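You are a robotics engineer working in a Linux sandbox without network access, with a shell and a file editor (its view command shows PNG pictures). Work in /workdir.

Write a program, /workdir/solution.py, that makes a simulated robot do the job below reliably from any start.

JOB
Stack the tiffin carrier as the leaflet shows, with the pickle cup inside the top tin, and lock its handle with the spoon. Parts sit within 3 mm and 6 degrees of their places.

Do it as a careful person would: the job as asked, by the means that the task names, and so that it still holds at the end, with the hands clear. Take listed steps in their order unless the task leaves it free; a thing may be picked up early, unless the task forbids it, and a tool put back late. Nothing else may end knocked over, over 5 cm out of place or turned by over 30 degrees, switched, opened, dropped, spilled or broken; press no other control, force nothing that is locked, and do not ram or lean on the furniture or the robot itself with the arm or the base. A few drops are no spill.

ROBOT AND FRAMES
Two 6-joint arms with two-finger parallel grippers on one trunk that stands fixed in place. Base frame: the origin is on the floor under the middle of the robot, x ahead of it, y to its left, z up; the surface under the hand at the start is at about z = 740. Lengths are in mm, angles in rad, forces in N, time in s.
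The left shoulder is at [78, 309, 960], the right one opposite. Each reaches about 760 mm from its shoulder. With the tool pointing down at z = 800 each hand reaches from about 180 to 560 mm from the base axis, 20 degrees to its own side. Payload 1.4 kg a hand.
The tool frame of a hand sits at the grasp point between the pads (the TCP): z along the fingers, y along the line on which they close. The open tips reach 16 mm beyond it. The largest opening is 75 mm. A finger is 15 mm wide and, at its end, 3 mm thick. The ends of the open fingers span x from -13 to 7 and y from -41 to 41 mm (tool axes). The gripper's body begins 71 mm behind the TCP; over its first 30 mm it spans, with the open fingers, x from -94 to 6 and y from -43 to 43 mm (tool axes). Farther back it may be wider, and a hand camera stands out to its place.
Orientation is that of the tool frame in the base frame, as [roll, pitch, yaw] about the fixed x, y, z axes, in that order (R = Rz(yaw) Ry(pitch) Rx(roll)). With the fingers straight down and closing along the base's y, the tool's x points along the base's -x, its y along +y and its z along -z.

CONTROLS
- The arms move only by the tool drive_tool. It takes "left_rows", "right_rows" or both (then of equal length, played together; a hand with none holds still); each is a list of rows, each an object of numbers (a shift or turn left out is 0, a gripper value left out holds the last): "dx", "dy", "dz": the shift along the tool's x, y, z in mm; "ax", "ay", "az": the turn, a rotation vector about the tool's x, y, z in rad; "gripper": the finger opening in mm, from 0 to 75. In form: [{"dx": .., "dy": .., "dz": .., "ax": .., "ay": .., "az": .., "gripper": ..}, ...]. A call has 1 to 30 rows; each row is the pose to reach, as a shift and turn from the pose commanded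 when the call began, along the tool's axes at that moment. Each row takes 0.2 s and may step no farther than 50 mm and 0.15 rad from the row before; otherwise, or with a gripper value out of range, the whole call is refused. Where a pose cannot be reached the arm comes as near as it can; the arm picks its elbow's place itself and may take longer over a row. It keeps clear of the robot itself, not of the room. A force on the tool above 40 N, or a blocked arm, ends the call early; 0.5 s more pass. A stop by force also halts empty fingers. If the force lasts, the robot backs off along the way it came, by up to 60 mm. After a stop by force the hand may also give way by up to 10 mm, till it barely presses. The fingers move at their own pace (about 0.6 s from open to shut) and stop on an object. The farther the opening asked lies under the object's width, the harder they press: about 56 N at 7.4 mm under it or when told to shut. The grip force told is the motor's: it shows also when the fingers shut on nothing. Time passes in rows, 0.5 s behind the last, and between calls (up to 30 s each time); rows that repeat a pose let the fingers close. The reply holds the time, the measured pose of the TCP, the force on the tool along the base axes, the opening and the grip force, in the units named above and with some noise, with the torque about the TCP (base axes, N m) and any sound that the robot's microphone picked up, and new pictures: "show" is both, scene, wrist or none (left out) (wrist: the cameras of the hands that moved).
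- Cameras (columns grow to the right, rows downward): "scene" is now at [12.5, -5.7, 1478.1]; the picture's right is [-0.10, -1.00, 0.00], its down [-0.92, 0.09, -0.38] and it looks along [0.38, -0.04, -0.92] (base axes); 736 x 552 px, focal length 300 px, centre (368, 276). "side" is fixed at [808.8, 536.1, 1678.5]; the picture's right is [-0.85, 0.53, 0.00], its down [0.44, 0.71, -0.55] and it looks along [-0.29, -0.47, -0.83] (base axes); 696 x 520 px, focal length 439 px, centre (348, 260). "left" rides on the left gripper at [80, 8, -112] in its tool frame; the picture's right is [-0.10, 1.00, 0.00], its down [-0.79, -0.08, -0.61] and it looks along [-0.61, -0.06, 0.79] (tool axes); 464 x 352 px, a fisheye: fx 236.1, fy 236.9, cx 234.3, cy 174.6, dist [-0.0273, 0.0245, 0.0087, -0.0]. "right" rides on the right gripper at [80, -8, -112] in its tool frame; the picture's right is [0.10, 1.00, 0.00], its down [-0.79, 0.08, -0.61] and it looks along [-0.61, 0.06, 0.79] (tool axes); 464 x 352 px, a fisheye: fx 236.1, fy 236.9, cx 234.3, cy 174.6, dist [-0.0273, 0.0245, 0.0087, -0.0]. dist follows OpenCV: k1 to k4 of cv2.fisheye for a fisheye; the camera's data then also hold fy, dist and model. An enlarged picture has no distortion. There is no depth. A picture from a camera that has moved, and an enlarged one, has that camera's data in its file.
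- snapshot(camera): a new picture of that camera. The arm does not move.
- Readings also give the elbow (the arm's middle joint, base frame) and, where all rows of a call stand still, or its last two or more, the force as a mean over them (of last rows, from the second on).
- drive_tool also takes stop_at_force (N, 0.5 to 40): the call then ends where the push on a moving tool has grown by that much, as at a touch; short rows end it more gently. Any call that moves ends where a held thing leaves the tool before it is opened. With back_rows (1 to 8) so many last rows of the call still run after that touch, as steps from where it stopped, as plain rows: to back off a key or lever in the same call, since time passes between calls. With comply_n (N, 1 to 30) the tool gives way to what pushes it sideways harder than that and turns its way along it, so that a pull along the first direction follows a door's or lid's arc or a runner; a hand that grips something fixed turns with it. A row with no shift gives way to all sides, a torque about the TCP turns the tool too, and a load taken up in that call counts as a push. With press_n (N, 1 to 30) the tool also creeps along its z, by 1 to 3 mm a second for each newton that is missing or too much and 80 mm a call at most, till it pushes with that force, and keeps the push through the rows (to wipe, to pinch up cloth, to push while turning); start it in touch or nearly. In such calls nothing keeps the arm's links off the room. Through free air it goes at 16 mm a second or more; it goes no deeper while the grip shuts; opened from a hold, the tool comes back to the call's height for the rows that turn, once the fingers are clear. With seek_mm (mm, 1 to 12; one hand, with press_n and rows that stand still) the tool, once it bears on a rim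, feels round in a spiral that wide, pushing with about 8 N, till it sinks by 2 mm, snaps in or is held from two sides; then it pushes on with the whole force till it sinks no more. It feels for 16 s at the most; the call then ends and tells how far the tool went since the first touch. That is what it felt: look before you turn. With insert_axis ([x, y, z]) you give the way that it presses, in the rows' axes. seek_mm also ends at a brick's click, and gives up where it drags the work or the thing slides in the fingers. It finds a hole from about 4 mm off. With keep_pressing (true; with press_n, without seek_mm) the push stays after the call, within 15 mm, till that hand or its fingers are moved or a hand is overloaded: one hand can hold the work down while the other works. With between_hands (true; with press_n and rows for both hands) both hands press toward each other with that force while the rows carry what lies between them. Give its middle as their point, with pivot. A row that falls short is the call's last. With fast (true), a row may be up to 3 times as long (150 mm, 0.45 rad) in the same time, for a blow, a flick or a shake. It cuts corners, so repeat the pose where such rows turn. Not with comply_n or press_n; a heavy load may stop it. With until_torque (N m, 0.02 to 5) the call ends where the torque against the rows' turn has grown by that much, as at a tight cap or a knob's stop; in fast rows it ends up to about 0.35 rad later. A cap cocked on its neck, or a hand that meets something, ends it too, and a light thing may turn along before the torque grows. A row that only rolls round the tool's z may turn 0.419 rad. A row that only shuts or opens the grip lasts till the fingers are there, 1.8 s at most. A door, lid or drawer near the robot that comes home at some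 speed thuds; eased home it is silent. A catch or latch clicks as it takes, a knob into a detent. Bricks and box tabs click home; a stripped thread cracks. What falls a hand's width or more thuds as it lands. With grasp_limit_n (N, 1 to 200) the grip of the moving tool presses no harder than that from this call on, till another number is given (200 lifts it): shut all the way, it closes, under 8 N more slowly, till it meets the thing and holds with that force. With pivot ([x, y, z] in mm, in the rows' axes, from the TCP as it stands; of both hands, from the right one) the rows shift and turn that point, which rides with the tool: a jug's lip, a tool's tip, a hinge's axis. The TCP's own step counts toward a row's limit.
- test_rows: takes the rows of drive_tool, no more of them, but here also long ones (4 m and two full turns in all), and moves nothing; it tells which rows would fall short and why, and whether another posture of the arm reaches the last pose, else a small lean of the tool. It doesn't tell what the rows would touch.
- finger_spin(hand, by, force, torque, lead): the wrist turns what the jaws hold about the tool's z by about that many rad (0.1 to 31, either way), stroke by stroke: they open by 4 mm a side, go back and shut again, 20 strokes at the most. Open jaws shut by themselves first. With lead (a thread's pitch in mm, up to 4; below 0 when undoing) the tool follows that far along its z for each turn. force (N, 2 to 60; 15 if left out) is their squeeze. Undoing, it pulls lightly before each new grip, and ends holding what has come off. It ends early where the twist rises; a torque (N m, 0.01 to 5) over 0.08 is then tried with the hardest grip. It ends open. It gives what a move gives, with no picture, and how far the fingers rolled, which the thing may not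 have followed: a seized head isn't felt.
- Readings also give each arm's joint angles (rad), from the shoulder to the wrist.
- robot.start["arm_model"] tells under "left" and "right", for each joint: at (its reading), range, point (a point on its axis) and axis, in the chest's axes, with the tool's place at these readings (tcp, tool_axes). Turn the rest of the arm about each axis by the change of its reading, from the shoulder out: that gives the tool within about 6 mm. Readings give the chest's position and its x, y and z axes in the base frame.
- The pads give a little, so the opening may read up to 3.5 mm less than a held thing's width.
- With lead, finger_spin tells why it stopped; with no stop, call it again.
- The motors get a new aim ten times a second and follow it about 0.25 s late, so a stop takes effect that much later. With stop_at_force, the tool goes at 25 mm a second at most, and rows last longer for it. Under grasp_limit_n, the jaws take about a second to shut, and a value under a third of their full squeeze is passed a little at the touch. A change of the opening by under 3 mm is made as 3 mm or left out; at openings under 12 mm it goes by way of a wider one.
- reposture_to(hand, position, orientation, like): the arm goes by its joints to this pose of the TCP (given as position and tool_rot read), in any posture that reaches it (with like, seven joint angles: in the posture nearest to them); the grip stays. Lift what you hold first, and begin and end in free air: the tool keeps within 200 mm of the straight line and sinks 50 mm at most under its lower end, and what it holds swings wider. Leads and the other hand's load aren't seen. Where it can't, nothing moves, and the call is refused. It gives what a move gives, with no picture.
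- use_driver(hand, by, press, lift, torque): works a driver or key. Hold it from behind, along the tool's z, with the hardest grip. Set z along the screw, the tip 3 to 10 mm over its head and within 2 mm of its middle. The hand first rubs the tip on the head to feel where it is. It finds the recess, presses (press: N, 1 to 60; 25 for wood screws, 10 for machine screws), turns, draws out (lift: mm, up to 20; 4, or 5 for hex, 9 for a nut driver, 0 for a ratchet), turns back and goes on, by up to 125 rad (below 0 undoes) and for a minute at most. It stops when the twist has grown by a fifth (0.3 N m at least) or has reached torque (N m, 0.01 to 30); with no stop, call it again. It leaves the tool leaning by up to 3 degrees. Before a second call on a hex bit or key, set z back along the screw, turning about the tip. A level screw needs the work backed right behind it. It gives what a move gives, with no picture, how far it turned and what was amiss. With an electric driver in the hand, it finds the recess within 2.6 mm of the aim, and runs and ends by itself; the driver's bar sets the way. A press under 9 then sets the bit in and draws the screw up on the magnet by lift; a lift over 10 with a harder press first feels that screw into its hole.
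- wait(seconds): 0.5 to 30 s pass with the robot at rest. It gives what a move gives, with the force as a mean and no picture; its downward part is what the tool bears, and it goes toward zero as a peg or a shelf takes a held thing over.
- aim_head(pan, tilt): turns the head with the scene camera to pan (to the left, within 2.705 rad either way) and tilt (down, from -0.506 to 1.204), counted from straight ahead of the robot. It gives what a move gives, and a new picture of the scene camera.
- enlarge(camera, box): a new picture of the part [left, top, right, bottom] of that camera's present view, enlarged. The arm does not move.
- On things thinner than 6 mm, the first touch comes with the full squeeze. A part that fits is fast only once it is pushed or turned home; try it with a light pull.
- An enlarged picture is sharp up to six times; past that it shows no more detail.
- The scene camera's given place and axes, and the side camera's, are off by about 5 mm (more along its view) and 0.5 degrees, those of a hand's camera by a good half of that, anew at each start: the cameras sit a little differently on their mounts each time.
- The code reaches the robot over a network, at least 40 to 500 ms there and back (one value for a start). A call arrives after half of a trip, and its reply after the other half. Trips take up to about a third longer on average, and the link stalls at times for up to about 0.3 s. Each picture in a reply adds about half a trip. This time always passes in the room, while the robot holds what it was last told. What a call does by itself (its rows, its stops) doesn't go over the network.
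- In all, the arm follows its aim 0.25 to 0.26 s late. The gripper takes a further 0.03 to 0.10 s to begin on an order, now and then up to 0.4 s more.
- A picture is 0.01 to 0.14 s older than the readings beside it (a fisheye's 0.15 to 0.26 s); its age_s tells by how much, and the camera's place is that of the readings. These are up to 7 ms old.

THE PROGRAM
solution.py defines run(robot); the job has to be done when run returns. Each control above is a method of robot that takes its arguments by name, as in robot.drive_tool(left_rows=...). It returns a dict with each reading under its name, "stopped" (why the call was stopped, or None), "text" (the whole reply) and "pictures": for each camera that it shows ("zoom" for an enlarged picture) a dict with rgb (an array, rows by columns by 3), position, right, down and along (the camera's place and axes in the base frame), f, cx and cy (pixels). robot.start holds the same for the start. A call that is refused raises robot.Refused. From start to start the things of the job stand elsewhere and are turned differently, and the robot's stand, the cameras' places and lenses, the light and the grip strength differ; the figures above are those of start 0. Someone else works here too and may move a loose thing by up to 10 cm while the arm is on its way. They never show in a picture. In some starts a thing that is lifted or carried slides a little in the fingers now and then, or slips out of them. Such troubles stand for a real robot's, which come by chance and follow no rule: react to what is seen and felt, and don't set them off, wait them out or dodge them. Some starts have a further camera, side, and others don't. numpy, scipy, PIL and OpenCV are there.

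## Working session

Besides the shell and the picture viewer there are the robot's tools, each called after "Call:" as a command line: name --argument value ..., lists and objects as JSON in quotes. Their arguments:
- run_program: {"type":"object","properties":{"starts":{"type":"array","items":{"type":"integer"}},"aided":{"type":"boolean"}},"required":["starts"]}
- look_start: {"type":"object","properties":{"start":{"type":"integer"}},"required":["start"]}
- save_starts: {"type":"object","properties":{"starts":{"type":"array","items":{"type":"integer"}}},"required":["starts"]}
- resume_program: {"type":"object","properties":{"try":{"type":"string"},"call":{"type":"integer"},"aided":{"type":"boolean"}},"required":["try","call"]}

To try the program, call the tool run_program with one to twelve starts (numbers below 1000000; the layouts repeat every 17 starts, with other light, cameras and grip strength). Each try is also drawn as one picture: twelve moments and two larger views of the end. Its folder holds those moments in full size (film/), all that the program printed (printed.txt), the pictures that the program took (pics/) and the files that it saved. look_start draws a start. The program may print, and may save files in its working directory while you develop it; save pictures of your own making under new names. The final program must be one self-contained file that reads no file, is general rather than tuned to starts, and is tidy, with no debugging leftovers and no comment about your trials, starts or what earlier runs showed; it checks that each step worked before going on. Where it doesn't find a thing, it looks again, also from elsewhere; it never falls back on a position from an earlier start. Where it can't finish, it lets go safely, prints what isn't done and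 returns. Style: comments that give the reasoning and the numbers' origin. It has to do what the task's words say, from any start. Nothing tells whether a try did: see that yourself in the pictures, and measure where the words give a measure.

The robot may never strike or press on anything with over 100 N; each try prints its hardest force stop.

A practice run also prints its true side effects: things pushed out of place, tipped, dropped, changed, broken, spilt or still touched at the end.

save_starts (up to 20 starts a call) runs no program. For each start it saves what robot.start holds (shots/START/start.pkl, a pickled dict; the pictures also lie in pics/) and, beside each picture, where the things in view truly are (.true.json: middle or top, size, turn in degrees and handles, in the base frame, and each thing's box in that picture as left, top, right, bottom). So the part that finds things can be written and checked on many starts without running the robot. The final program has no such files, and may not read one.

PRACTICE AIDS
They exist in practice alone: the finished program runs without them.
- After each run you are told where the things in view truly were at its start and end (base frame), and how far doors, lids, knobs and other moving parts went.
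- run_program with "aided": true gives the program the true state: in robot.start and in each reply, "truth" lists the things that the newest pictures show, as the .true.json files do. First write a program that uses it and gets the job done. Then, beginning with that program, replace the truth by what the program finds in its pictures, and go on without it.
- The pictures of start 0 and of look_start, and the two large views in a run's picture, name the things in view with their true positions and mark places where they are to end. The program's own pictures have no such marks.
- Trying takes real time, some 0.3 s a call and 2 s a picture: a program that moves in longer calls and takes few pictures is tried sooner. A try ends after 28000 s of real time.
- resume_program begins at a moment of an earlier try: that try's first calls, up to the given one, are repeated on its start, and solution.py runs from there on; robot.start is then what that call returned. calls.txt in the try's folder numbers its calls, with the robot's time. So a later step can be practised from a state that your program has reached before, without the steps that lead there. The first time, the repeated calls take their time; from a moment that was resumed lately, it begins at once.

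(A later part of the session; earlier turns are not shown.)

```bash
cd /workdir && cat src/00* src/10_geom.py src/20_vision.py
```

```text
import itertools

import cv2
import numpy as np
from scipy.ndimage import map_coordinates
from scipy.spatial.transform import Rotation

# ---------------------------------------------------------------- geometry
# Poses are 4 x 4 matrices in the base frame; lengths in mm, angles in rad.

DEG = np.pi / 180
X, Y, Z = np.eye(3)
FINGERS_DOWN = np.diag([-1.0, 1.0, -1.0])


def rot(vector):
    return Rotation.from_rotvec(vector).as_matrix()


def rotvec(matrix):
    return Rotation.from_matrix(matrix).as_rotvec()


def pose(position, rotation=np.eye(3)):
    result = np.eye(4)
    result[:3, :3], result[:3, 3] = rotation, position
    return result


def level(position, yaw=0.0):
    return pose(position, rot(Z * yaw))


def shifted(place, shift):
    result = place.copy()
    result[..., :3, 3] += shift
    return result


def apply(place, points):
    """Points (n, 3) in the axes of one or many poses, told in the base frame."""
    return points @ np.swapaxes(place[..., :3, :3], -1, -2) + place[..., None, :3, 3]


def yaw_of(place):
    return np.arctan2(place[1, 0], place[0, 0])


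def tilt_of(place):
    return np.arccos(np.clip(place[2, 2], -1, 1))


def wrap(angle, period=2 * np.pi):
    return (angle + period / 2) % period - period / 2


def norm(vectors):
    return np.linalg.norm(vectors, axis=-1)


def unit(vectors):
    return vectors / np.maximum(norm(vectors), 1e-9)[..., None]


def turn_onto(a, b):
    """The smallest rotation that takes the direction a to the direction b."""
    axis = np.cross(a, b)
    return rot(unit(axis) * np.arctan2(norm(axis), a @ b))


def tool_axes(yaw, lean, roll=0.0):
    """Fingers down, leant about the closing line so that they point toward yaw."""
    return rot(Z * yaw) @ rot(X * roll) @ rot(-Y * lean) @ FINGERS_DOWN


def offset(a, b):
    """The shift and the turn, along the base axes, that lead from the pose a to the pose b."""
    return b[:3, 3] - a[:3, 3], rotvec(b[:3, :3] @ a[:3, :3].T)


def apart(a, b, loose=np.zeros(3)):
    """How far two poses differ, in mm, counting only half along the loose direction.

    A degree counts as 1 mm, as it does at a tin's rim.
    """
    shift, turn = offset(a, b)
    return max(norm(shift - 0.5 * loose * (shift @ loose)), norm(turn) / DEG)


def between(a, b, share):
    shift, turn = offset(a, b)
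    return pose(a[:3, 3] + share * shift, rot(share * turn) @ a[:3, :3])


inv = np.linalg.inv

# -------------------------------------------------------------- kinematics
# Link lengths and ranges are those of robot.start["arm_model"]. The joints here are
# swing, shoulder, elbow bend, wrist pitch, wrist side and roll, alike for both arms.

ARM_FOOT = {"left": np.array([60.0, 300.0, 960.0]), "right": np.array([60.0, -300.0, 960.0])}
SHOULDER_OUT, UPPER_ARM, FOREARM, WRIST_DROP = 20.0, 264.0, 252.24, 74.0
WRIST_IN_TOOL = np.array([-44.0, 0.0, -166.3])
FOREARM_KINK = 0.2402
JOINT_LOW = np.array([-2.58, -1.536, 0.2, -1.536, -1.536, -2.059])  # bend 0 is singular
JOINT_HIGH = np.array([2.58, 2.059, 2.81, 1.536, 1.536, 2.059])


def joints_for(hand, tools):
    """Joint angles for one or many tool poses; too far away shows as bend 0."""
    axes = tools[..., :3, :3]
    wrist = tools[..., :3, 3] + axes @ WRIST_IN_TOOL - ARM_FOOT[hand]
    swing = np.arctan2(wrist[..., 1], wrist[..., 0])
    c, s = np.cos(swing)[..., None], np.sin(swing)[..., None]
    upright = axes @ FINGERS_DOWN
    outward = c * upright[..., 0, :] + s * upright[..., 1, :]
    sideways = c * upright[..., 1, :] - s * upright[..., 0, :]
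    pitch = np.arctan2(outward[..., 2], upright[..., 2, 2])
    side = -np.arcsin(np.clip(sideways[..., 2], -1, 1))
    roll = np.arctan2(sideways[..., 0], sideways[..., 1])
    out = norm(wrist[..., :2]) + WRIST_DROP * np.sin(pitch) - SHOULDER_OUT
    up = wrist[..., 2] + WRIST_DROP * np.cos(pitch)
    cosine = (out**2 + up**2 - UPPER_ARM**2 - FOREARM**2) / (2 * UPPER_ARM * FOREARM)
    bend = np.arccos(np.clip(cosine, -1, 1))
    shoulder = np.arctan2(out, up) - np.arctan2(
        FOREARM * np.sin(bend), UPPER_ARM + FOREARM * np.cos(bend))
    wrist_pitch = pitch - shoulder - bend - FOREARM_KINK + np.pi
    return np.stack([swing, shoulder, bend, wrist_pitch, side, roll], axis=-1)


def tools_at(hand, joints):
    """Tool poses for rows of joint angles."""
    swing, shoulder, bend, wrist_pitch, side, roll = np.atleast_2d(joints).T
    pitch = wrist_pitch + shoulder + bend + FOREARM_KINK - np.pi
    out = (SHOULDER_OUT + UPPER_ARM * np.sin(shoulder) + FOREARM * np.sin(shoulder + bend)
           - WRIST_DROP * np.sin(pitch))
    up = (UPPER_ARM * np.cos(shoulder) + FOREARM * np.cos(shoulder + bend)
          - WRIST_DROP * np.cos(pitch))
    wrist = ARM_FOOT[hand] + np.column_stack([out * np.cos(swing), out * np.sin(swing), up])
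    axes = (rot(np.outer(swing, Z)) @ rot(np.outer(pitch, Y)) @ rot(np.outer(side, X))
            @ rot(np.outer(roll, Z)) @ FINGERS_DOWN)
    tools = np.tile(np.eye(4), (len(swing), 1, 1))
    tools[:, :3, :3], tools[:, :3, 3] = axes, wrist - axes @ WRIST_IN_TOOL
    return tools


def joint_room(hand, tools):
    """How far (rad) the tightest joint is from its end at these poses."""
    joints = joints_for(hand, tools)
    return np.minimum(joints - JOINT_LOW, JOINT_HIGH - joints).min(axis=-1)


# ------------------------------------------------------------------- parts
# Sizes measured on enlarged pictures. A part's origin is the middle of its foot, with x
# along the posts, lugs or slots; the spoon's is the middle of its axis, x toward the bowl.

TABLE = 740.0
POST_X, POST_TOP = 58.3, 177.0
HEIGHT = {"frame": 8.0, "tin": 48.0, "lid": 20.0, "cup": 23.0, "handle": 46.0, "spoon": 7.0}
RADIUS = {"frame": 60.0, "tin": 55.0, "lid": 55.0, "cup": 23.0}
ROUND = ("lid", "cup")
SHANK_RADIUS, NECK = 2.5, 51.5  # the neck lies free between the rest and the bowl

# Colour layers in which an edge is looked for; ANY takes a step either way in any of them.
PALE, TEAL, BRIGHT, BLACK, ANY = range(5)

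# An edge model is an array with a row for each sample: its point, half the stretch of edge
# that it stands for, the direction in which its layer falls, and the layer.


def edge_rows(points, along, falling, layer):
    points = np.atleast_2d(points)
    columns = [np.broadcast_to(v, points.shape) for v in (points, along, falling)]
    return np.column_stack(columns + [np.full(len(points), layer)])


def ring(radius, z, layer, falling=1, count=60):
    angles = (np.arange(count) + 0.5) * 2 * np.pi / count
    out = np.column_stack([np.cos(angles), np.sin(angles), np.zeros(count)])
    along = np.cross(Z, out) * min(1.5, np.pi * radius / count)
    return edge_rows(out * radius + Z * z, along, out * falling, layer)


def line(a, b, falling, layer, count):
    a, b = np.asarray(a, float), np.asarray(b, float)
    shares = (np.arange(count) + 0.5) / count
    return edge_rows(a + np.outer(shares, b - a), (b - a) * 0.35 / count, falling, layer)


def toward(edges, eye):
    """For samples on an upright wall round the z axis: how squarely it faces the eye."""
    return np.sum(unit(edges[:, :2]) * unit(eye - edges[:, :3])[:, :2], axis=1)


def box_outline(middle, half, eye, layer, spacing, rounding=0.0, axes=(0, 1, 2)):
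    """The edges of a box that form its outline as seen from the eye."""
    rows = [np.zeros((0, 10))]
    core = np.asarray(half, float) - rounding
    for axis, s, t in itertools.product(axes, (-1, 1), (-1, 1)):
        along, one, other = np.roll(np.eye(3), -axis, axis=0) * [[1], [s], [t]]
        centre = middle + (one + other) * core
        if ((eye - centre) @ one > 0) != ((eye - centre) @ other > 0):
            out = unit(np.cross(along, eye - centre))
            out *= np.sign(out @ (one + other))
            centre = centre + rounding * out
            count = int(2 * core[axis] / spacing)
            if count:
                rows.append(line(centre - along * core, centre + along * core, out, layer, count))
    return np.vstack(rows)


def sight_meets_box(points, eye, middle, half):
    sight = points - eye
    sight[np.abs(sight) < 1e-9] = 1e-9
    a, b = (np.subtract(middle, half) - eye) / sight, (np.add(middle, half) - eye) / sight
    return np.minimum(a, b).max(axis=1) < np.maximum(a, b).min(axis=1)


def frame_edges(eye):
    rows = [ring(60, 8, PALE)]
    for x in (-POST_X, POST_X):
        # The posts mirror the table, so their sides are faint; their flat tips shine.
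        rows.append(box_outline(np.array([x, 0, 90]), (1.5, 7, 73), eye, ANY, 14, axes=(2,)))
        for s in (-1, 1):
            edge = x + 0.7 * s
            rows.append(line((edge, -3, POST_TOP), (edge, 3, POST_TOP), s * X, PALE, 3))
            rows.append(line((x - 0.5, 3 * s, POST_TOP), (x + 0.5, 3 * s, POST_TOP),
                             s * Y, PALE, 3))
    return np.vstack(rows)


def tin_edges(eye):
    lugs = []
    for s, t in itertools.product((-1, 1), repeat=2):
        lugs.append(line((56 * s, 8.2 * t, 42), (64 * s, 8.2 * t, 42), -t * Y, PALE, 3))
        lugs.append(line((56 * s, 11.2 * t, 42), (64 * s, 11.2 * t, 42), t * Y, PALE, 3))
        lugs.append(line((64 * s, 8.2 * t, 42), (64 * s, 11.2 * t, 42), s * X, PALE, 1))
    lugs = np.vstack(lugs)
    sight = eye - lugs[:, :3]
    at_rim = lugs[:, :2] + sight[:, :2] * 6 / np.maximum(sight[:, 2:], 1)
    return np.vstack([ring(55, 48, PALE, count=80), lugs[norm(at_rim) > 56]])


def lid_edges(eye):
    """The flange's top: against what lies behind it on the far side, else against shade."""
    far, near = ring(55.1, 20, TEAL), ring(55.2, 20, BRIGHT)
    inner, knob = ring(49.4, 20, BRIGHT, falling=-1, count=40), ring(10, 14.3, BRIGHT, count=16)
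    return np.vstack([far[toward(far, eye) < 0.08], near[toward(near, eye) >= 0.08],
                      inner[toward(inner, eye) < -0.1], knob[toward(knob, eye) > 0.1]])


def handle_edges(eye):
    boxes = [((0, 0, 2.5), (55, 13.8, 2.5), 0), ((0, 0, 2.5), (8.9, 31.9, 2.5), 0),
             ((0, 0, 41.5), (8.8, 31.8, 4.5), 3.4)]
    for s in (-1, 1):
        boxes += [((65.85 * s, 0, 2.5), (4.85, 13.8, 2.5), 0),
                  ((0, 28.2 * s, 21), (8.8, 3.5, 17), 1.5)]
        boxes += [((58 * s, 10.95 * t, 2.5), (3, 2.85, 2.5), 0) for t in (-1, 1)]
    edges = np.vstack([box_outline(np.array(middle), half, eye, BLACK, 4.2, rounding)
                       for middle, half, rounding in boxes])
    beside = edges[:, :3] + 1.6 * edges[:, 6:9]
    covered = [sight_meets_box(beside, eye, middle, half) for middle, half, _ in boxes]
    return edges[~np.any(covered, axis=0)]


def finger_edges(_):
    """The outline of the wide-open fingertips in their own hand's camera, in tool axes."""
    rows = []
    for s in (-1, 1):
        rows += [line((5, 38.2 * s, 16), (5, 40.4 * s, 16), Z, BLACK, 4),
                 line((5, 40.7 * s, 15), (5, 45.3 * s, -10), s * Y, BLACK, 8),
                 line((4, 37.75 * s, 16), (-7, 37.9 * s, 16), Z, BLACK, 3),
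                 line((-10, 37.9 * s, 14), (-33.6, 37.9 * s, -20), -X, BLACK, 12)]
    return np.vstack(rows)


def spoon_edges(eye):
    # The shank is a mirror: it is pale only where it throws the sight above the horizon.
    rise = np.arctan2(eye[2], eye[1])
    across = np.array([0, -np.sin(rise), np.cos(rise)])
    rows = [line((-100, -0.4, 0.3), (-100, 0.4, 0.3), -X, PALE, 2)]
    for angle, s in ((rise / 2, -1), (rise / 2 + np.pi / 2, 1)):
        offset = SHANK_RADIUS * np.array([0, np.cos(angle), np.sin(angle)])
        rows.append(line(offset - 93 * X, offset + 56 * X, s * across, PALE, 22))
    bowl = ring(1, 0, PALE, count=36)
    bowl[:, :6] *= [21, 14, 0, 14, 9, 0]
    bowl[:, 0] += 79
    return np.vstack(rows + [bowl[bowl[:, 0] > 59.5]])


EDGES = {"frame": frame_edges, "tin": tin_edges, "lid": lid_edges,
         "cup": lambda _: ring(RADIUS["cup"], HEIGHT["cup"], PALE, count=48),
         "handle": handle_edges, "spoon": spoon_edges, "fingers": finger_edges}

# ------------------------------------------------------------------ vision


def camera_place(picture):
    axes = np.column_stack([picture["right"], picture["down"], picture["along"]])
    return pose(picture["position"], Rotation.from_matrix(axes).as_matrix())


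def is_table(rgb):
    """The table is a dull red: green is about 0.67 of red, and blue nearly as strong."""
    r, g, b = np.moveaxis(rgb, -1, 0)
    return (g < 0.8 * r) & (g < 1.33 * b)


class View:
    """A picture without distortion, its camera's pose, and its colour layers."""

    def __init__(self, picture, place):
        self.place, self.f = place, picture["f"]
        self.centre = np.array([picture["cx"], picture["cy"]]) - 0.5
        rgb = picture["rgb"].astype(np.float32)
        self.size = np.array(rgb.shape[1::-1])
        # Exposure differs between cameras, so the table's red is brought to 100.
        table = rgb[::4, ::4][is_table(rgb[::4, ::4])]
        if len(table) > 200:
            rgb *= 100 / np.clip(np.median(table[:, 0]), 60, 170)
        self.rgb = rgb
        r, g = rgb[..., 0], rgb[..., 1]
        light = np.maximum(r, g)
        tint = np.abs(r - g) / (light + 10)  # tells a black part from its shadow
        self.layers = np.dstack([1.3 * (g - 0.67 * r), 0.7 * (g - r), g, -0.35 * light - 100 * tint])

    @property
    def eye(self):
        return self.place[:3, 3]

    def project(self, points):
        local = (points - self.eye) @ self.place[:3, :3]
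        return self.centre + self.f * local[..., :2] / np.maximum(local[..., 2:], 1.0)

    def on_plane(self, pixels, z):
        flat = (np.asarray(pixels) - self.centre) / self.f
        rays = np.concatenate([flat, np.ones_like(flat[..., :1])], -1) @ self.place[:3, :3].T
        return self.eye + rays * (z - self.eye[2]) / np.minimum(rays[..., 2:], -1e-3)

    def scale_at(self, point):
        """Pixels per millimetre."""
        return self.f / max((point - self.eye) @ self.place[:3, 2], 30.0)

    def covered(self, pixels, bodies):
        """Which pixels lie outside the picture or within the outline of a convex body."""
        hidden = np.any((pixels < 2) | (pixels > self.size - 3), axis=1)
        for body in bodies:
            hidden |= inside_hull(pixels, self.project(body))
        return hidden


def inside_hull(points, corners):
    hull = cv2.convexHull(corners.astype(np.float32))[:, 0]
    sides, offsets = np.roll(hull, -1, axis=0) - hull, points[:, None] - hull
    return np.all(sides[:, 0] * offsets[..., 1] >= sides[:, 1] * offsets[..., 0], axis=1)


def sample(image, pixels):
    flat = pixels.reshape(pixels.shape[0], -1, 2).astype(np.float32)
    values = cv2.remap(image, flat, None, cv2.INTER_LINEAR, borderMode=cv2.BORDER_REPLICATE)
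    return values.reshape(pixels.shape[:-1] + image.shape[2:])


class Drawn:
    """The edges of a part at a pose as a view would show them, less what bodies hide."""

    def __init__(self, kind, place, view, bodies=()):
        edges = EDGES[kind]((view.eye - place[:3, 3]) @ place[:3, :3])
        self.total = len(edges)
        edges = edges[~view.covered(view.project(apply(place, edges[:, :3])), bodies)]
        self.points, self.layer = apply(place, edges[:, :3]), edges[:, 9].astype(int)
        self.pixels = view.project(self.points)
        self.along = view.project(self.points + edges[:, 3:6] @ place[:3, :3].T) - self.pixels
        falling = view.project(self.points + 0.1 * edges[:, 6:9] @ place[:3, :3].T) - self.pixels
        normal = unit(self.along[:, ::-1] * [1, -1])
        self.normal = normal * np.sign(np.sum(normal * falling, axis=1))[:, None]


def find_steps(view, drawn, reach):
    """Offset (px) and height of the likeliest step across each sample; height 0 if none."""
    pitch, blur = 0.5, 0.9
    kernel = np.arange(-5, 6) * pitch
    kernel = -kernel * np.exp(-0.5 * (kernel / blur) ** 2)
    kernel /= kernel[kernel > 0].sum()
    count = int(reach / pitch) + 7
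    offsets = np.arange(-count, count + 1) * pitch
    pixels = (drawn.pixels[:, None, None] + offsets[:, None] * drawn.normal[:, None, None]
              + np.linspace(-1, 1, 7)[:, None, None] * drawn.along[:, None, None])
    profile = sample(view.layers, pixels).mean(axis=1)
    fall = np.lib.stride_tricks.sliding_window_view(profile, len(kernel), axis=1) @ kernel
    fall = np.dstack([fall, 1.5 * norm(fall)])
    rows = np.arange(len(fall))
    fall, offsets = fall[rows, :, drawn.layer], offsets[6:-6]
    before, here, after = fall[:, :-2], fall[:, 1:-1], fall[:, 2:]
    peaks = np.where((here >= before) & (here > after) & (here > 6), here, 0)
    best = np.argmax(np.sqrt(peaks) * np.exp(-0.5 * (offsets / reach) ** 2), axis=1)
    a, b, c = before[rows, best], here[rows, best], after[rows, best]
    fraction = np.clip(0.5 * (c - a) / np.maximum(2 * b - a - c, 1e-6), -0.5, 0.5)
    return offsets[best] + pitch * fraction, peaks[rows, best]


class Fit:
    """A fitted pose; of the samples in view, `share` lie on a step, and `seen` of them all."""

    def __init__(self, place, hits=0.0, shown=1, total=1):
        self.place, self.share, self.seen = place, hits / max(shown, 1), hits / total

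    @property
    def good(self):
        return self.share > 0.5 and self.seen > 0.22


def spreads(sideways, height, tilt, turn):
    """How far a guess may be off (mm, degrees): along x, y and z, and about them."""
    return np.array([sideways, sideways, height, tilt * DEG, tilt * DEG, turn * DEG])


FREE = spreads(50, 12, 8, 15)
UNLEVELLED = spreads(50, 12, 0.6, 15)
STANDING = spreads(50, 0.2, 0.01, 15)


def refine(kind, place, sights, spread=FREE, reaches=(3.5, 2.5, 1.6, 1.0, 0.8), prior=None):
    """Pulls a model's edges onto the steps in (view, hiding bodies) pairs: robust least squares."""
    prior = place if prior is None else prior
    stiffness = np.diag(1 / np.square(spread))
    if kind in ROUND:
        stiffness[3:, 3:] += 1e6 * np.outer(prior[:3, 2], prior[:3, 2])  # no spin shows
    for reach in reaches:
        matches, shown, total = [], 0, 0
        for view, bodies in sights:
            drawn = Drawn(kind, place, view, bodies)
            if len(drawn.pixels) < 8:
                return Fit(place)
            scale = view.scale_at(drawn.points.mean(axis=0))
            across, height = find_steps(view, drawn, max(reach * scale, 1.5))
            matches.append((view, apply(inv(place), drawn.points), drawn.normal / scale,
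                            drawn.pixels + across[:, None] * drawn.normal,
                            np.minimum(height / 18, 1)))
            shown, total = shown + len(across), total + drawn.total
        for _ in range(4):
            astray = np.concatenate(offset(prior, place))
            matrix, pull, hits = stiffness.copy(), -stiffness @ astray, 0.0
            for view, local, normal, found, strength in matches:
                points = apply(place, local)
                pixels = view.project(points)
                miss = np.sum((found - pixels) * normal, axis=1)
                slope = np.column_stack([np.sum((view.project(points + 0.01 * axis) - pixels)
                                                * normal, axis=1) for axis in (X, Y, Z)]) / 0.01
                slope = np.hstack([slope, np.cross(points - place[:3, 3], slope)])
                # Neighbouring samples err together, so each counts as good to 0.4 mm only.
                weight = strength / (1 + (2.5 * miss / reach) ** 2) ** 2 / 0.4**2
                matrix += slope.T @ (weight[:, None] * slope)
                pull += slope.T @ (weight * miss)
                hits += np.sum((strength > 0) * np.exp(-(miss / 0.6) ** 4))
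            step = np.linalg.solve(matrix, pull)
            place = pose(place[:3, 3] + step[:3], rot(step[3:]) @ place[:3, :3])
    return Fit(place, hits, shown, total)


class Slopes:
    """A shrunken picture's gradients, for scoring many poses of a model quickly."""

    def __init__(self, view, cell):
        self.cell = max(cell, 1.0)
        blurred = cv2.GaussianBlur(view.layers, (0, 0), 0.7 * self.cell)
        columns, rows = (np.arange(0, n, self.cell) for n in view.size)
        down, right = np.gradient(sample(blurred, np.dstack(np.meshgrid(columns, rows))),
                                  axis=(0, 1))
        slopes = np.stack([right, down], axis=-1)
        self.slopes = np.pad(slopes[:, :, [PALE, TEAL, BRIGHT, BLACK, BRIGHT]],
                             ((1, 1), (1, 1), (0, 0), (0, 0)))

    def best_shift(self, drawn, span):
        """The best score of the drawn edges within span px either way, and its shift."""
        steps = np.arange(-int(span / self.cell), int(span / self.cell) + 1)
        cells = np.rint(drawn.pixels / self.cell).astype(int) + 1
        columns = np.clip(cells[:, :1] + steps, 0, self.slopes.shape[1] - 1)[:, None]
        rows = np.clip(cells[:, 1:] + steps, 0, self.slopes.shape[0] - 1)[:, :, None]
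        layer = drawn.layer[:, None, None]
        fall = -np.einsum("nijk,nk->nij", self.slopes[rows, columns, layer], drawn.normal)
        score = np.clip(np.where(layer == ANY, np.abs(fall), fall) / 9, -0.3, 1).sum(axis=0)
        row, column = np.unravel_index(np.argmax(score), score.shape)
        return score[row, column] / drawn.total, steps[[column, row]] * self.cell


def spun(place, angle):
    return place @ level((0, 0, 0), angle)


def locate(kind, guess, view, span, spread=FREE, turn=8 * DEG, riders=(), bodies=()):
    """Finds a part within span mm and turn rad of a guess.

    riders are bodies that hide it and go with it (in its axes); bodies stay where they are.
    """
    def hiding(place):
        return [apply(place, body) for body in riders] + list(bodies)

    middle = apply(guess, Z[None] * HEIGHT.get(kind, 0))[0]
    scale, sight = view.scale_at(middle), middle - view.eye
    coarse = Slopes(view, 1.5 * scale)
    has_ring = kind not in ("handle", "spoon")
    turns = [0] if has_ring else np.linspace(-turn, turn, 2 * int(turn / (2.5 * DEG)) + 1)
    # A wrong distance changes the apparent size enough to matter only from close by.
    depths = np.linspace(-0.5, 0.5, 5) * span if norm(sight) < 400 and spread[2] > 5 else (0,)
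    tries = []
    for angle, depth in itertools.product(turns, depths):
        place = shifted(spun(guess, angle), unit(sight) * depth)
        drawn = Drawn(kind, place, view, hiding(place))
        if len(drawn.pixels) >= 8:
            score, shift = coarse.best_shift(drawn, span * scale)
            shift = view.place[:3, :2] @ shift / view.scale_at(middle + unit(sight) * depth)
            if len(depths) == 1:
                shift -= sight * shift[2] / sight[2]
            tries.append((score, shifted(place, shift)))
    best = Fit(guess)
    for _, place in sorted(tries, key=lambda t: -t[0])[:3]:
        fit = refine(kind, place, [(view, hiding(place))], spread)
        if kind in ("tin", "frame"):
            # The ring is placed; the lugs or posts now tell the turn.
            fine, slack = Slopes(view, 0.7 * scale), 3 * scale * (kind == "frame")
            angle = max(np.arange(-turn, turn, DEG), key=lambda a: fine.best_shift(
                Drawn(kind, spun(fit.place, a), view, hiding(fit.place)), slack)[0])
            fit = refine(kind, spun(fit.place, angle), [(view, hiding(fit.place))], spread,
                         (2.0, 1.4, 1.0, 0.8), prior=spun(place, angle))
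        # A fit that strays far beyond the guess's spread has caught something else.
        astray = np.abs(np.concatenate(offset(guess, fit.place))) / spread
        if fit.seen > best.seen and astray[2:5].max() < 3.5:
            best = fit
        if best.share > 0.85:
            break
    return best


class Plan:
    """A view laid flat on the table, CELL mm to the pixel, with x down the rows."""

    CELL = 3.0
    XS, YS = np.arange(90, 1020, CELL), np.arange(-850, 1000, CELL)
    # Each kind's colour, the height of its plainest face, and its half length and width.
    SHAPES = {"frame": ("steel", 8, 60, 60), "tin": ("steel", 48, 55, 55),
              "lid": ("teal", 14, 55, 55), "cup": ("steel", 23, 22, 22),
              "handle": ("black", 3, 71, 13), "spoon": ("steel", 20, 100, 14)}

    def __init__(self, view):
        self.view = view
        r, g, b = np.moveaxis(view.rgb, -1, 0)
        grey = np.clip((g / (r + 1) - 0.74) / 0.14, 0, 1) * (g < 1.3 * r) * (g < 1.3 * b)
        colours = {"table": is_table(cv2.GaussianBlur(view.rgb, (0, 0), 1)),
                   "teal": np.clip((g - 1.2 * r) / 15, 0, 1),
                   "steel": grey * np.clip((g - 52) / 20, 0, 1),
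                   "black": grey * np.clip((76 - g) / 15, 0, 1)}
        self.colours = {name: image.astype(np.float32) for name, image in colours.items()}

    def flat(self, colour, height=0.0):
        points = np.stack(np.meshgrid(self.XS, self.YS, [TABLE + height], indexing="ij"), -1)
        pixels = self.view.project(points[:, :, 0]).astype(np.float32)
        return cv2.remap(self.colours[colour], pixels, None, cv2.INTER_LINEAR)

    def stencil(self, kind, yaw):
        """Weights that give a shape's mean colour less that of a band round it."""
        _, _, length, width = self.SHAPES[kind]
        steps = np.arange(-(length + 12) // self.CELL, 1) * self.CELL
        x, y = np.meshgrid(*[np.r_[steps, -steps[-2::-1]]] * 2, indexing="ij")
        x, y = x * np.cos(yaw) + y * np.sin(yaw), y * np.cos(yaw) - x * np.sin(yaw)
        if length == width:
            pieces = [np.hypot(x, y) - length]
        elif kind == "spoon":
            pieces = [np.hypot((x - 79) / 1.5, y) - width,
                      np.maximum(np.abs(x + 22) - 76, np.abs(y) - 2.2)]
        else:
            pieces = [np.maximum(np.abs(x) - length, np.abs(y) - width)]
        weights = 0.0
        for outside in pieces:
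            inside, band = outside < 0, (outside > 3) & (outside < 10)
            weights += inside / inside.sum() - band / band.sum()
        return (weights / len(pieces)).astype(np.float32)

    def candidates(self, kind, count, lift=0.0):
        """Rough poses of up to count patches shaped and coloured like this kind, best first."""
        colour, height, length, width = self.SHAPES[kind]
        image = self.flat(colour, height + lift)
        yaws = ([0.0] if length == width else
                np.arange(0, 360, 2.5) * DEG if kind == "spoon" else np.arange(0, 180, 5) * DEG)
        score, best_yaw = np.full(image.shape, -1.0), np.zeros(image.shape)
        for yaw in yaws:
            match = cv2.filter2D(image, -1, self.stencil(kind, yaw))
            best_yaw[match > score] = yaw
            score = np.maximum(score, match)
        # Parts have table round them; patches on the leaflet, the walls and the arms don't.
        side = 2 * int((length + 45) / self.CELL) + 1
        score *= np.minimum(cv2.blur(self.flat("table", height + lift), (side, side)) / 0.3, 1)
        found = []
        while len(found) < count and score.max() > 0.33:
            i, j = np.unravel_index(np.argmax(score), score.shape)
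            z = TABLE + lift + (height if kind == "spoon" else 0)
            found.append(level((self.XS[i], self.YS[j], z), best_yaw[i, j]))
            score[np.hypot(self.XS[:, None] - self.XS[i], self.YS - self.YS[j]) < length + 20] = -1
        return found

    def patches(self, mask, least_area):
        """Bounds (x from, x to, y from, y to) of the connected patches of a flat mask."""
        _, _, stats, _ = cv2.connectedComponentsWithStats(mask.astype(np.uint8))
        return [(self.XS[i], self.XS[i + rows - 1], self.YS[j], self.YS[j + columns - 1])
                for j, i, columns, rows, area in stats[1:] if area * self.CELL**2 > least_area]

    def table_bounds(self):
        table = cv2.morphologyEx(self.flat("table"), cv2.MORPH_OPEN, np.ones((5, 5))) > 0.5
        bounds = np.array(self.patches(table, 1500)).reshape(-1, 4)
        if not len(bounds):
            return None
        return bounds[:, 0].min(), bounds[:, 1].max(), bounds[:, 2].min(), bounds[:, 3].max()

    def tall_things(self, table):
        """Bounds of things on the table that are larger than any part, such as the leaflet."""
        side = 2 * int(64 / self.CELL) + 1
        solid = cv2.medianBlur((self.flat("table") < 0.5).astype(np.uint8), 5)
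        solid = cv2.morphologyEx(solid, cv2.MORPH_OPEN, np.ones((side, side)))
        solid[(self.XS < 480) | (self.XS > table[1] - 25)] = 0  # nearer are the parked arms
        solid[:, (self.YS < table[2] + 25) | (self.YS > table[3] - 25)] = 0
        return self.patches(solid, 8000)

    def free_radius(self):
        """For each cell, how far it is to anything that isn't bare table."""
        table = cv2.medianBlur((self.flat("table") > 0.5).astype(np.uint8), 3)
        return cv2.distanceTransform(table, cv2.DIST_L2, 5) * self.CELL
cat: 'src/00*': No such file or directory
```

```bash
cd /workdir && cat src/30_plan.py src/40_arm.py
```

```text
# ---------------------------------------------------------------- planning
# The gripper's shape, in tool axes, is from the task's figures and from side views: a
# finger is a triangle with a 12 mm tip at z = 16, upright on its +x side and slanting on
# the other, and it thickens from 3 mm at the tip to 26 mm at its root.


def finger_section(z):
    """A finger's least x and its thickness at this z."""
    return (np.interp(z, (-64, -50, -31, 16), (-94, -90, -50, -7)),
            np.interp(z, (-55, -12, 16), (26, 8, 3)))


def corners(middle, half):
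    return np.add(middle, np.multiply(half, list(itertools.product((-1, 1), repeat=3))))


def drum(radius, low, high, middle=(0, 0, 0)):
    return np.vstack([ring(radius, z, 0, count=20)[:, :3] for z in (low, high)]) + middle


def gripper_balls(opening):
    """Spheres (x, y, z, radius) that fill the gripper and its camera."""
    balls = []
    for z in (13, 6, -2, -11, -21, -32, -44, -56):
        back, thickness = finger_section(z)
        radius = max(thickness / 2, 3)
        for x in np.linspace(back + radius, 5 - radius, int((5 - back) / (1.2 * radius + 5)) + 1):
            balls += [(x, s * (opening + thickness) / 2, z, radius) for s in (-1, 1)]
    balls += [(x, y, -79, 14) for x in np.linspace(-83, -5, 6) for y in (-30, -10, 10, 30)]
    balls += [(-44, 0, z, 32) for z in (-110, -135, -166)]
    balls += [(x, 0, -124, 11) for x in range(-5, 75, 14)] + [(89, 0, -124, 25)]
    return np.array(balls, float)


def gripper_bodies(opening, fingers_only=False):
    """Convex bodies, 2 mm oversize, that cover the gripper in a picture."""
    bodies = []
    for s, levels in itertools.product((-1, 1), ((18, -12), (-12, -31), (-31, -50, -66))):
        bodies.append(np.array([(x, s * y, z) for z in levels
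                                for x in (finger_section(z)[0] - 2, 7)
                                for y in (opening / 2 - 1, opening / 2 + 2 + finger_section(z)[1])]))
    bodies.append(corners((-44, 0, -79), (52, 46, 15)))
    if not fingers_only:
        bodies += [drum(33, -200, -90, (-44, 0, 0)), corners((30, 0, -124), (50, 13, 8)),
                   corners((89, 0, -124), (20, 24, 20))]
    return bodies


def part_body(kind):
    """Points whose hull holds the part."""
    if kind == "handle":
        return np.vstack([corners((0, 0, 2.5), (71, 14, 2.5)), corners((0, 0, 23), (9, 32, 23))])
    if kind == "spoon":
        return np.vstack([corners((0, 0, 0), (100, 2.5, 2.5)), corners((79, 0, -2), (15, 14, 3))])
    body = drum(RADIUS[kind], 0, HEIGHT[kind])
    if kind == "tin":
        return np.vstack([body, corners((0, 0, 36), (64, 11, 7))])
    if kind == "frame":
        return np.vstack([body, corners((0, 0, POST_TOP), (60, 7, 0))])
    return body


def part_balls(kind):
    if kind == "spoon":
        return np.array([(x, 0, 0, 12 if x > 60 else 4) for x in np.linspace(-96, 88, 12)])
    if kind == "handle":
        return np.array([(x, y, 5, 6) for x in np.linspace(-66, 66, 9) for y in (-9, 9)]
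                        + [(0, y, z, 10) for y in (-24, 24) for z in (10, 36)])
    points = [drum(RADIUS[kind] - 6, 7, max(HEIGHT[kind] - 7, 7)), [(0, 0, 7)]]
    if kind == "tin":
        points.append(corners((0, 0, 36), (58, 5, 0))[::2])
    if kind == "frame":
        points.append([(x, 0, z) for x in (-POST_X, POST_X) for z in range(30, 180, 20)])
    return np.pad(np.vstack(points), ((0, 0), (0, 1)), constant_values=7.0)


def moved_balls(place, balls):
    return np.column_stack([apply(place, balls[:, :3]), balls[:, 3]])


class Solid:
    """An obstacle: a box, or with a bore an upright tube (bore 0: a cylinder)."""

    def __init__(self, place, middle, half, bore=None):
        self.place, self.half, self.bore = place @ pose(middle), np.array(half, float), bore

    def distance(self, points):
        local = np.abs((points - self.place[:3, 3]) @ self.place[:3, :3])
        if self.bore is None:
            beyond = local - self.half
        else:
            radius = np.hypot(local[..., 0], local[..., 1])
            wall = np.maximum(radius - self.half[0], self.bore - radius)
            beyond = np.stack([wall, local[..., 2] - self.half[2]], axis=-1)
        return norm(np.maximum(beyond, 0)) + np.minimum(beyond.max(axis=-1), 0)


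def block(x0, x1, y0, y1, z0, z1):
    low, high = np.array([x0, y0, z0]), np.array([x1, y1, z1])
    return Solid(np.eye(4), (low + high) / 2, (high - low) / 2)


def part_solids(kind, place):
    if kind == "handle":
        return [Solid(place, (0, 0, 2.5), (71, 14, 2.5)), Solid(place, (0, 0, 23), (9, 32, 23))]
    if kind == "spoon":
        return [Solid(place, (0, 0, -8), (100, 20, 14))]  # with the rest under it
    radius, half = RADIUS[kind], HEIGHT[kind] / 2
    solids = [Solid(place, Z * half, (radius, radius, half), 53 if kind == "tin" else 0)]
    for s in (-1, 1):
        if kind == "tin":
            solids.append(Solid(place, (59 * s, 0, 36), (5, 11, 7)))
        if kind == "frame":
            solids.append(Solid(place, (POST_X * s, 0, POST_TOP / 2), (1.5, 7, POST_TOP / 2)))
    return solids


# The robot's mounting plate, head column and arm feet, from the head camera's pictures.
ROBOT = [block(-80, 154, -440, 440, 785, 854), Solid(np.eye(4), (0, 0, 1200), (50, 50, 400), 0)]
ROBOT += [Solid(np.eye(4), foot, (50, 50, 120), 0) for foot in ARM_FOOT.values()]


def clearance(tools, balls, solids):
    """Least gap, up to 60 mm, between the balls and the obstacles at each tool pose."""
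    points, radii = apply(tools, balls[:, :3]), balls[:, 3]
    # Fingertips and held parts may come right down to the table; larger balls may not.
    gaps = (points[..., 2] - radii - TABLE + np.where(radii < 13, 25, 0)).min(axis=1)
    middles = points.mean(axis=1)
    extent = (norm(balls[:, :3] - balls[:, :3].mean(axis=0)) + radii).max()
    for solid in solids:
        near = solid.distance(middles) < extent + 60
        if near.any():
            gaps[near] = np.minimum(gaps[near], (solid.distance(points[near]) - radii).min(axis=1))
    return np.minimum(gaps, 60)


class Grasp:
    """A way to hold a part. Grasps of one family differ only by the part's symmetry."""

    def __init__(self, kind, family, point, depth, yaw, lean, cost, roll=0.0, span=None):
        """The fingers' lowest corner lies depth under the point, their overlap centred on it."""
        self.family, self.cost = (family, lean), cost
        self.width, self.opening = span or SPANS[kind]
        axes = tool_axes(yaw, lean, roll)
        down, ahead = rot(Y * lean) @ Z, rot(Y * lean) @ X
        outline = np.array([(5, 0, -64), (5, 0, 16), (-7, 0, 16), (-50, 0, -31)], float)
        rise = (outline[1] - outline) @ down
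        middle = (np.interp(depth, rise[1::-1], outline[1::-1] @ ahead)
                  + np.interp(depth, rise[1:], outline[1:] @ ahead)) / 2
        self.pad = middle * ahead + (outline[1] @ down - depth) * down
        self.tool = pose(point - axes @ self.pad, axes)  # in the part's axes
        # The way in has two stops: just over the part, and before that one drawn back along
        # the fingers, from where the hand's camera sees the part beyond the fingertips.
        top = POST_TOP if kind == "frame" else HEIGHT[kind]
        back = -Z / np.cos(lean)
        over = (back if kind == "frame" else -down) * (top - point[2] + depth + 8)
        self.way_in = np.array([pose(over + 32 * back), pose(over), np.eye(4)])


# The opening that the fingers read on each part, and the opening with which they come to it.
SPANS = {"tin": (3.2, 22), "frame": (2.7, 24), "lid": (18.4, 36), "cup": (44.5, 58),
         "handle": (17.5, 38), "spoon": (4.5, 16)}


def grasps_of(kind):
    """Ways to hold a part, each with a cost; a strong lean is for reach only."""
    def leans(*degrees, best=15):
        return [(d * DEG, ((d - best) / 22) ** 2) for d in degrees]

    grasps, half_turns = [], (0, np.pi)
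    if kind == "tin":  # by the wall, clear of the lugs
        for angle, flip, way, (lean, cost) in itertools.product(
                np.arange(50, 131, 10) * DEG, half_turns, (-1, 1), leans(0, 10, 20, 30, 40, 50)):
            grasps.append(Grasp(kind, (angle, way), rot(Z * (angle + flip)) @ (54, 0, 41), 15,
                                angle + flip + way * np.pi / 2, lean, cost))
    elif kind == "frame":  # by a post's faces or its edges, under the window
        for flip, (lean, cost) in itertools.product(half_turns, leans(0, 10, 20, 30, 40, 50)):
            post = rot(Z * flip) @ (POST_X, 0, 150)
            for yaw in (-90, 90):
                grasps.append(Grasp(kind, yaw, post, 16, flip + yaw * DEG, lean, cost))
            for yaw in (0, 180):
                grasps.append(Grasp(kind, yaw, post, 16, flip + yaw * DEG, lean, cost + 2,
                                    span=(13.5, 36)))
    elif kind in ROUND:  # the lid by its knob, the cup across
        z, depth = (10.5, 5.5) if kind == "lid" else (19, 8)
        for yaw, (lean, cost) in itertools.product(
                np.arange(0, 360, 10) * DEG, leans(10, 20, 30, 38)):
            grasps.append(Grasp(kind, None, Z * z, depth, yaw, lean, cost))
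    elif kind == "handle":  # by the top of the arch, across it or from end to end
        for flip, (lean, cost) in itertools.product(half_turns, leans(0, 10, 20, 30, 40, best=5)):
            grasps += [Grasp(kind, "across", Z * 41, 9, flip + np.pi / 2, lean, cost),
                       Grasp(kind, "along", Z * 39, 8, flip, lean, cost + 3, span=(63, 75))]
    else:  # the spoon, by the neck or mid-shank; rolled where the robot's plate is in the way
        for (x, yaw), roll, (lean, cost) in itertools.product(
                ((NECK, np.pi), (10, np.pi), (10, 0)), np.arange(-37.5, 38, 7.5),
                leans(0, 15, 30, 38, best=30)):
            grasps.append(Grasp(kind, (x, yaw, roll), X * x, 5, yaw, lean,
                                cost + (roll / 25) ** 2, roll * DEG))
    return grasps


GRASPS = {kind: grasps_of(kind) for kind in HEIGHT}
LEAST_ROOM, LEAST_GAP = 0.14, 5.0  # rad to a joint's end, mm to an obstacle


def strain(hand, sweeps, balls, solids):
    """Cost of each of many short moves (moves, poses, 4, 4); infinite where one can't be made.

    The tool is up to 6 degrees from where it reads, so joints need room left to correct that.
    """
    room = joint_room(hand, sweeps).min(axis=1)
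    cost = np.full(len(sweeps), np.inf)
    able = room > LEAST_ROOM
    if able.any():
        gap = clearance(sweeps[able].reshape(-1, 4, 4), balls, solids)
        gap = gap.reshape(able.sum(), -1).min(axis=1)
        bend = joints_for(hand, sweeps[able])[..., 2].min(axis=1)
        spare = (UPPER_ARM + FOREARM) * (1 - np.cos(bend / 2))  # reach left, in mm
        cost[able] = np.where((gap > LEAST_GAP) & (spare > 18),
                              3 * np.exp((LEAST_ROOM - room[able]) / 0.09)
                              + 4 * np.exp((LEAST_GAP - np.maximum(gap, 0)) / 6)
                              + 4 * np.exp((18 - spare) / 12), np.inf)
    return cost


def best_by_family(hand, kind, place, solids, entry=None, further_cost=lambda grasp: 0):
    """For each family, (cost, grasp) of its best grasp on a part at this place.

    entry lists the shifts from the place through which the held part has to come to it.
    """
    best = {}
    for opening in {grasp.opening for grasp in GRASPS[kind]}:
        grasps = [grasp for grasp in GRASPS[kind] if grasp.opening == opening]
        sweeps = place @ np.array([grasp.tool @ grasp.way_in for grasp in grasps])
        if entry is not None:
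            ends = np.vstack([entry, 0 * Z])
            sweeps = np.stack([shifted(sweeps[:, -1], shift)
                               for shift in [*ends, *(ends[1:] + ends[:-1]) / 2]], axis=1)
        for grasp, cost in zip(grasps, strain(hand, sweeps, gripper_balls(opening), solids)):
            lowest = best.get(grasp.family, (np.inf,))[0]
            if cost < lowest and (cost := cost + further_cost(grasp)) < lowest:
                best[grasp.family] = cost, grasp
    return best


def swung(hand, a, b, count):
    """Poses from a to b that swing round the arm's foot, which keeps them in its reach."""
    ends = []
    for tool in (a, b):
        wrist = apply(tool, WRIST_IN_TOOL[None])[0] - ARM_FOOT[hand]
        swing = np.arctan2(wrist[1], wrist[0])
        angles = Rotation.from_matrix(rot(-Z * swing) @ tool[:3, :3] @ FINGERS_DOWN).as_euler("ZXY")
        ends.append([swing, norm(wrist[:2]), wrist[2], *angles])
    swing, out, up, yaw, roll, pitch = np.linspace(*ends, count).T
    axes = Rotation.from_euler("ZXY", np.c_[yaw + swing, roll, pitch]).as_matrix() @ FINGERS_DOWN
    tools = np.tile(np.eye(4), (count, 1, 1))
    tools[:, :3, :3] = axes
    tools[:, :3, 3] = (ARM_FOOT[hand] + np.c_[out * np.cos(swing), out * np.sin(swing), up]
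                       - axes @ WRIST_IN_TOOL)
    return tools


def effort(tools):
    """Running length of a chain of poses, a radian counting as 300 mm."""
    turns = rotvec(tools[1:, :3, :3] @ np.swapaxes(tools[:-1, :3, :3], 1, 2))
    steps = np.maximum(norm(np.diff(tools[:, :3, 3], axis=0)), 300 * norm(turns))
    return np.r_[0, np.cumsum(steps)]


def paced(chain, stride):
    """Poses along a chain, stride mm apart at most, starting and ending gently."""
    along = effort(chain)
    count = int(np.ceil(along[-1] / stride))
    steps = np.ones(1) if count < 2 else np.r_[0.4, np.ones(count - 1), 0.55, 0.25]
    rows = []
    for length in np.cumsum(steps) / steps.sum() * along[-1]:
        index = np.interp(length, along, np.arange(len(chain)))
        low = min(int(index), len(chain) - 2)
        rows.append(between(chain[low], chain[low + 1], index - low))
    return rows


def route(hand, start, goal, balls, solids):
    """A chain of poses from start to goal, raised and drawn in where it must be, or None."""
    def leg(a, b):
        return swung(hand, a, b, int(effort(swung(hand, a, b, 5))[-1] / 12) + 2)

    def detours(end):
        inward = unit((ARM_FOOT[hand] - end[:3, 3]) * [1, 1, 0])
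        rises = {0} | {z - end[2, 3] for z in (860, 920, 975, 1010) if z > end[2, 3]}
        sidesteps = [inward * back for back in (0, 60, 130, 220, -60)]
        sidesteps += [X * 80 + Y * 140 * np.sign(ARM_FOOT[hand][1])]  # round the back of a post
        ways = [leg(end, shifted(end, Z * up + step)) for up in sorted(rises) for step in sidesteps]
        gap = min(clearance(end[None], balls, solids)[0], 20) - 4
        return [way for way in ways if joint_room(hand, way).min() > room
                and clearance(way, balls, solids).min() > gap]

    room = min(joint_room(hand, np.array([start, goal])).min() - 0.02, 0.05)
    pairs = sorted(itertools.product(detours(start), detours(goal)),
                   key=lambda p: sum(norm(a[:3, 3] - b[:3, 3]) for a, b in (
                       (start, p[0][-1]), (p[0][-1], p[1][-1]), (p[1][-1], goal))))
    best, best_gap = None, 8.0
    for leaving, arriving in pairs:
        middle = leg(leaving[-1], arriving[-1])
        if joint_room(hand, middle).min() > room:
            gap = clearance(middle, balls, solids).min()
            if gap > best_gap:
                best, best_gap = np.concatenate([leaving, middle, arriving[::-1]]), gap + 1
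            if gap > 26:  # covers the arm's sag and the cameras' error together
                break
    return best



# ------------------------------------------------------------------- robot


class Setback(Exception):
    """A step didn't go as planned; the job looks again and tries anew."""


class Load:
    """A part in a hand: its kind, its grasp, its pose in tool axes, and where it was taken."""

    def __init__(self, kind, grasp, origin):
        self.kind, self.grasp, self.origin = kind, grasp, origin
        self.in_hand = inv(grasp.tool)


class Arm:
    """One arm: turns poses into rows, and lands where it should in spite of joint friction.

    A pose has three forms: the aim that is commanded, the reading of the motors, and where
    the tool truly is by the last picture.
    """

    # Friction makes each joint trail its aim by about this dead band, and move in small
    # jumps. Aims that swing through the band and die away centre the joints, to about 0.5 mm
    # at the tool. The elbow swings against the shoulder, so the tool itself barely stirs.
    DEAD_BAND = np.array([3.5, 9, 7, 4, 4, 4]) / 1000
    SWINGS = np.outer([2.6, -2.2, 1.85, -1.55, 1.3, -1.1, 0.9, -0.75, 0],
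                      DEAD_BAND * [1, 1, -1, 1, 1, 1])
    STIFFNESS = np.array([80, 80, 80, 10, 10, 10]) * 1000.0  # N mm per rad, from force and give

    def __init__(self, rig, hand):
        self.rig, self.hand, self.load = rig, hand, None
        self.aim, self.aim_is_sure = self.reading, True
        self.sag = np.zeros(6)  # aim less reading, by joint, with the friction centred
        self.shift, self.skew = np.zeros(3), np.zeros(3)  # true pose less reading
        self.mount = inv(self.reading) @ camera_place(rig.lenses[hand])

    @property
    def reading(self):
        reply = self.rig.reply
        return pose(reply[self.hand + "_position"],
                    Rotation.from_euler("xyz", reply[self.hand + "_tool_rot"]).as_matrix())

    @property
    def tool(self):
        return pose(self.reading[:3, 3] + self.shift, rot(self.skew) @ self.reading[:3, :3])

    @property
    def opening(self):
        return self.rig.reply[self.hand + "_opening"]

    @property
    def force(self):
        return np.array(self.rig.reply[self.hand + "_wrist_force"])

    def seen_at(self, tool):
        """Takes this as the true pose, if the readings can be that far off; tells if so."""
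        shift, skew = offset(self.reading, tool)
        credible = norm(shift[:2]) < 45 and abs(shift[2]) < 22 and norm(skew) < 14 * DEG
        if credible:
            self.shift, self.skew = shift, skew
        return credible

    def reading_for(self, tool, share=1.0):
        return pose(tool[:3, 3] - share * self.shift, rot(-share * self.skew) @ tool[:3, :3])

    def bodies(self, fingers_only=False):
        return [apply(self.tool, body) for body in gripper_bodies(self.opening, fingers_only)]

    def play(self, aims, opening=None, **options):
        """Runs through aims, a row each; returns why it ended early, or None."""
        for first in range(0, len(aims), 30):
            batch = np.array(aims[first:first + 30])
            rows = [dict(zip(("dx", "dy", "dz", "ax", "ay", "az"),
                             np.r_[step[:3, 3], rotvec(step[:3, :3])].tolist()))
                    for step in inv(self.aim) @ batch]
            if opening is not None:
                rows[0]["gripper"] = float(opening)
            reply = self.rig.robot.drive_tool(**{self.hand + "_rows": rows}, **options)
            self.rig.reply, self.aim = reply, batch[-1]
            if reply["stopped"] or "out of reach" in reply["text"]:
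                self.aim, self.aim_is_sure = self.reading, False
                return reply["stopped"] or "out of reach"
        return None

    def aims_at(self, joints):
        return tools_at(self.hand, np.clip(joints + self.sag, JOINT_LOW, JOINT_HIGH))

    def follow(self, readings, stride, opening=None, **options):
        """Moves so that the readings follow a chain; returns why it ended early, or None."""
        joints = joints_for(self.hand, np.array([self.reading, *readings]))
        # Each joint is led by its dead band, or the tool would swerve as they set off in turn.
        rates = np.diff(joints, axis=0) * len(readings)
        aims = self.aims_at(joints[1:] + 0.9 * self.DEAD_BAND * np.clip(rates / 0.004, -1, 1))
        rows = paced(np.array([self.aim, *aims]), stride)
        return self.play(rows + rows[-1:], opening, **options)  # the last row lets it arrive

    def insist(self, stopped):
        if stopped:
            raise Setback(f"the {self.hand} arm was stopped: {stopped}")

    def glide(self, tool, stride=10, slack=np.inf, loose=Z):
        """A straight move of the true tool, then settling till it reads within slack."""
        goal = self.reading_for(tool)
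        if apart(self.reading, goal) > 3 or slack == np.inf:
            self.insist(self.follow([between(self.reading, goal, share)
                                     for share in np.linspace(0.08, 1, 12)], stride))
        joints = joints_for(self.hand, goal)
        for _ in range(3):
            if apart(self.reading, goal, loose) < slack:
                break
            self.insist(self.play(self.aims_at(joints + self.SWINGS)))
            # The limit keeps the aim from creeping on and on where the tool bears on something.
            self.sag = np.clip(self.sag + 0.5 * (joints - joints_for(self.hand, self.reading)),
                               -0.022, 0.022)

    def press_down(self, force):
        """Bears down with this force, and lets up again.

        Each joint's aim is set ahead by as much as the force bends it, so nothing pushes sideways.
        """
        joints = joints_for(self.hand, self.reading)
        heights = tools_at(self.hand, joints + 1e-4 * np.eye(7, 6))[:, 2, 3]
        give = (heights[6] - heights[:6]) / 1e-4 / self.STIFFNESS
        start, asked = joints_for(self.hand, self.aim), 0.0

        def ramp(to):
            levels = np.linspace(asked, to, int(abs(to - asked) / 2.5) + 2)[1:]
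            return tools_at(self.hand, start + np.outer([*levels, to, to, to], give))

        for _ in range(4):
            missing = force - self.force[2]
            if missing < 1.5 or asked > 1.3 * force:
                break
            self.insist(self.play(ramp(asked + 0.8 * missing)))
            asked += 0.8 * missing
        self.insist(self.play(ramp(0.0)))

    def rise_to(self, height):
        """Goes straight up. After a stop the aim is uncertain; in free air it is the reading."""
        for _ in range(3):
            self.glide(shifted(self.tool, Z * max(height - self.tool[2, 3], 0)))
            if self.aim_is_sure:
                break
            self.aim = self.reading
            self.aim_is_sure = self.tool[2, 3] > height - 6

    def travel(self, tool, solids, opening=None):
        """A long move round the obstacles. The error seen at its start fades on the way."""
        balls = gripper_balls(max(self.opening, opening or 0))
        if self.load:
            balls = np.vstack([balls, moved_balls(self.load.in_hand, part_balls(self.load.kind))])
        chain = route(self.hand, self.tool, tool, balls, solids)
        if chain is None:
            raise Setback(f"no free way for the {self.hand} arm")
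        along = effort(chain)
        shares = np.clip(1 - along / max(along[-1], 400), 0, 1)
        readings = [self.reading_for(*pair) for pair in zip(chain, shares)]
        self.shift, self.skew = self.shift * shares[-1], self.skew * shares[-1]
        self.sag *= 0.5  # much of it belongs to the posture that is left behind
        self.insist(self.follow(readings, 25 if self.load else 40, opening))

    def grip(self, opening, **options):
        self.play([self.aim] * 3, opening, **options)

    def measure_mount(self):
        """Finds where the hand's camera sits, by the open fingertips; tells if it did."""
        view = self.rig.enlarged(self.hand, apply(self.tool, corners((0, 0, -10), (5, 55, 26))), 6)
        fit = locate("fingers", self.tool, view, 14, spreads(10, 10, 0.2, 0.2), turn=0)
        if fit.share > 0.6:
            self.mount = inv(fit.place) @ view.place
        return fit.share > 0.9


class Rig:
    """The robot: its arms, its last readings, and enlarged views from its cameras."""

    def __init__(self, robot):
        self.robot, self.reply = robot, robot.start
        self.lenses = {name: robot.snapshot(camera=name)["pictures"][name]
                       for name in ("scene", *ARM_FOOT)}
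        self.arms = {hand: Arm(self, hand) for hand in ARM_FOOT}
        self.head = camera_place(self.lenses["scene"])

    def overview(self):
        return View(self.robot.snapshot(camera="scene")["pictures"]["scene"], self.head)

    def camera(self, name):
        return self.head if name == "scene" else self.arms[name].tool @ self.arms[name].mount

    def enlarged(self, name, points, margin):
        """A view that holds the points with margin mm round them."""
        lens = self.lenses[name]
        local = apply(inv(self.camera(name)), points)
        local = (local[:, None] + margin * np.array([X, -X, Y, -Y])).reshape(-1, 3)
        if name == "scene":
            offsets = local[:, :2] / local[:, 2:]
        else:  # the fisheye's radius grows with the angle, to within a percent
            offsets = unit(local[:, :2]) * np.arctan2(norm(local[:, :2]), local[:, 2])[:, None]
        pixels = offsets * lens["f"] + [lens["cx"], lens["cy"]]
        size = np.array(lens["rgb"].shape[1::-1])
        # Undone, the fisheye's outermost columns would swamp the rest of the picture.
        border = np.array([0 if name == "scene" else 30, 0])
        low = np.clip(pixels.min(axis=0), border, size - border - 40)
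        high = np.clip(pixels.max(axis=0), low + 40, size - border)
        reply = self.robot.enlarge(camera=name, box=np.r_[low, high].tolist())
        return View(reply["pictures"]["zoom"], self.camera(name))
```

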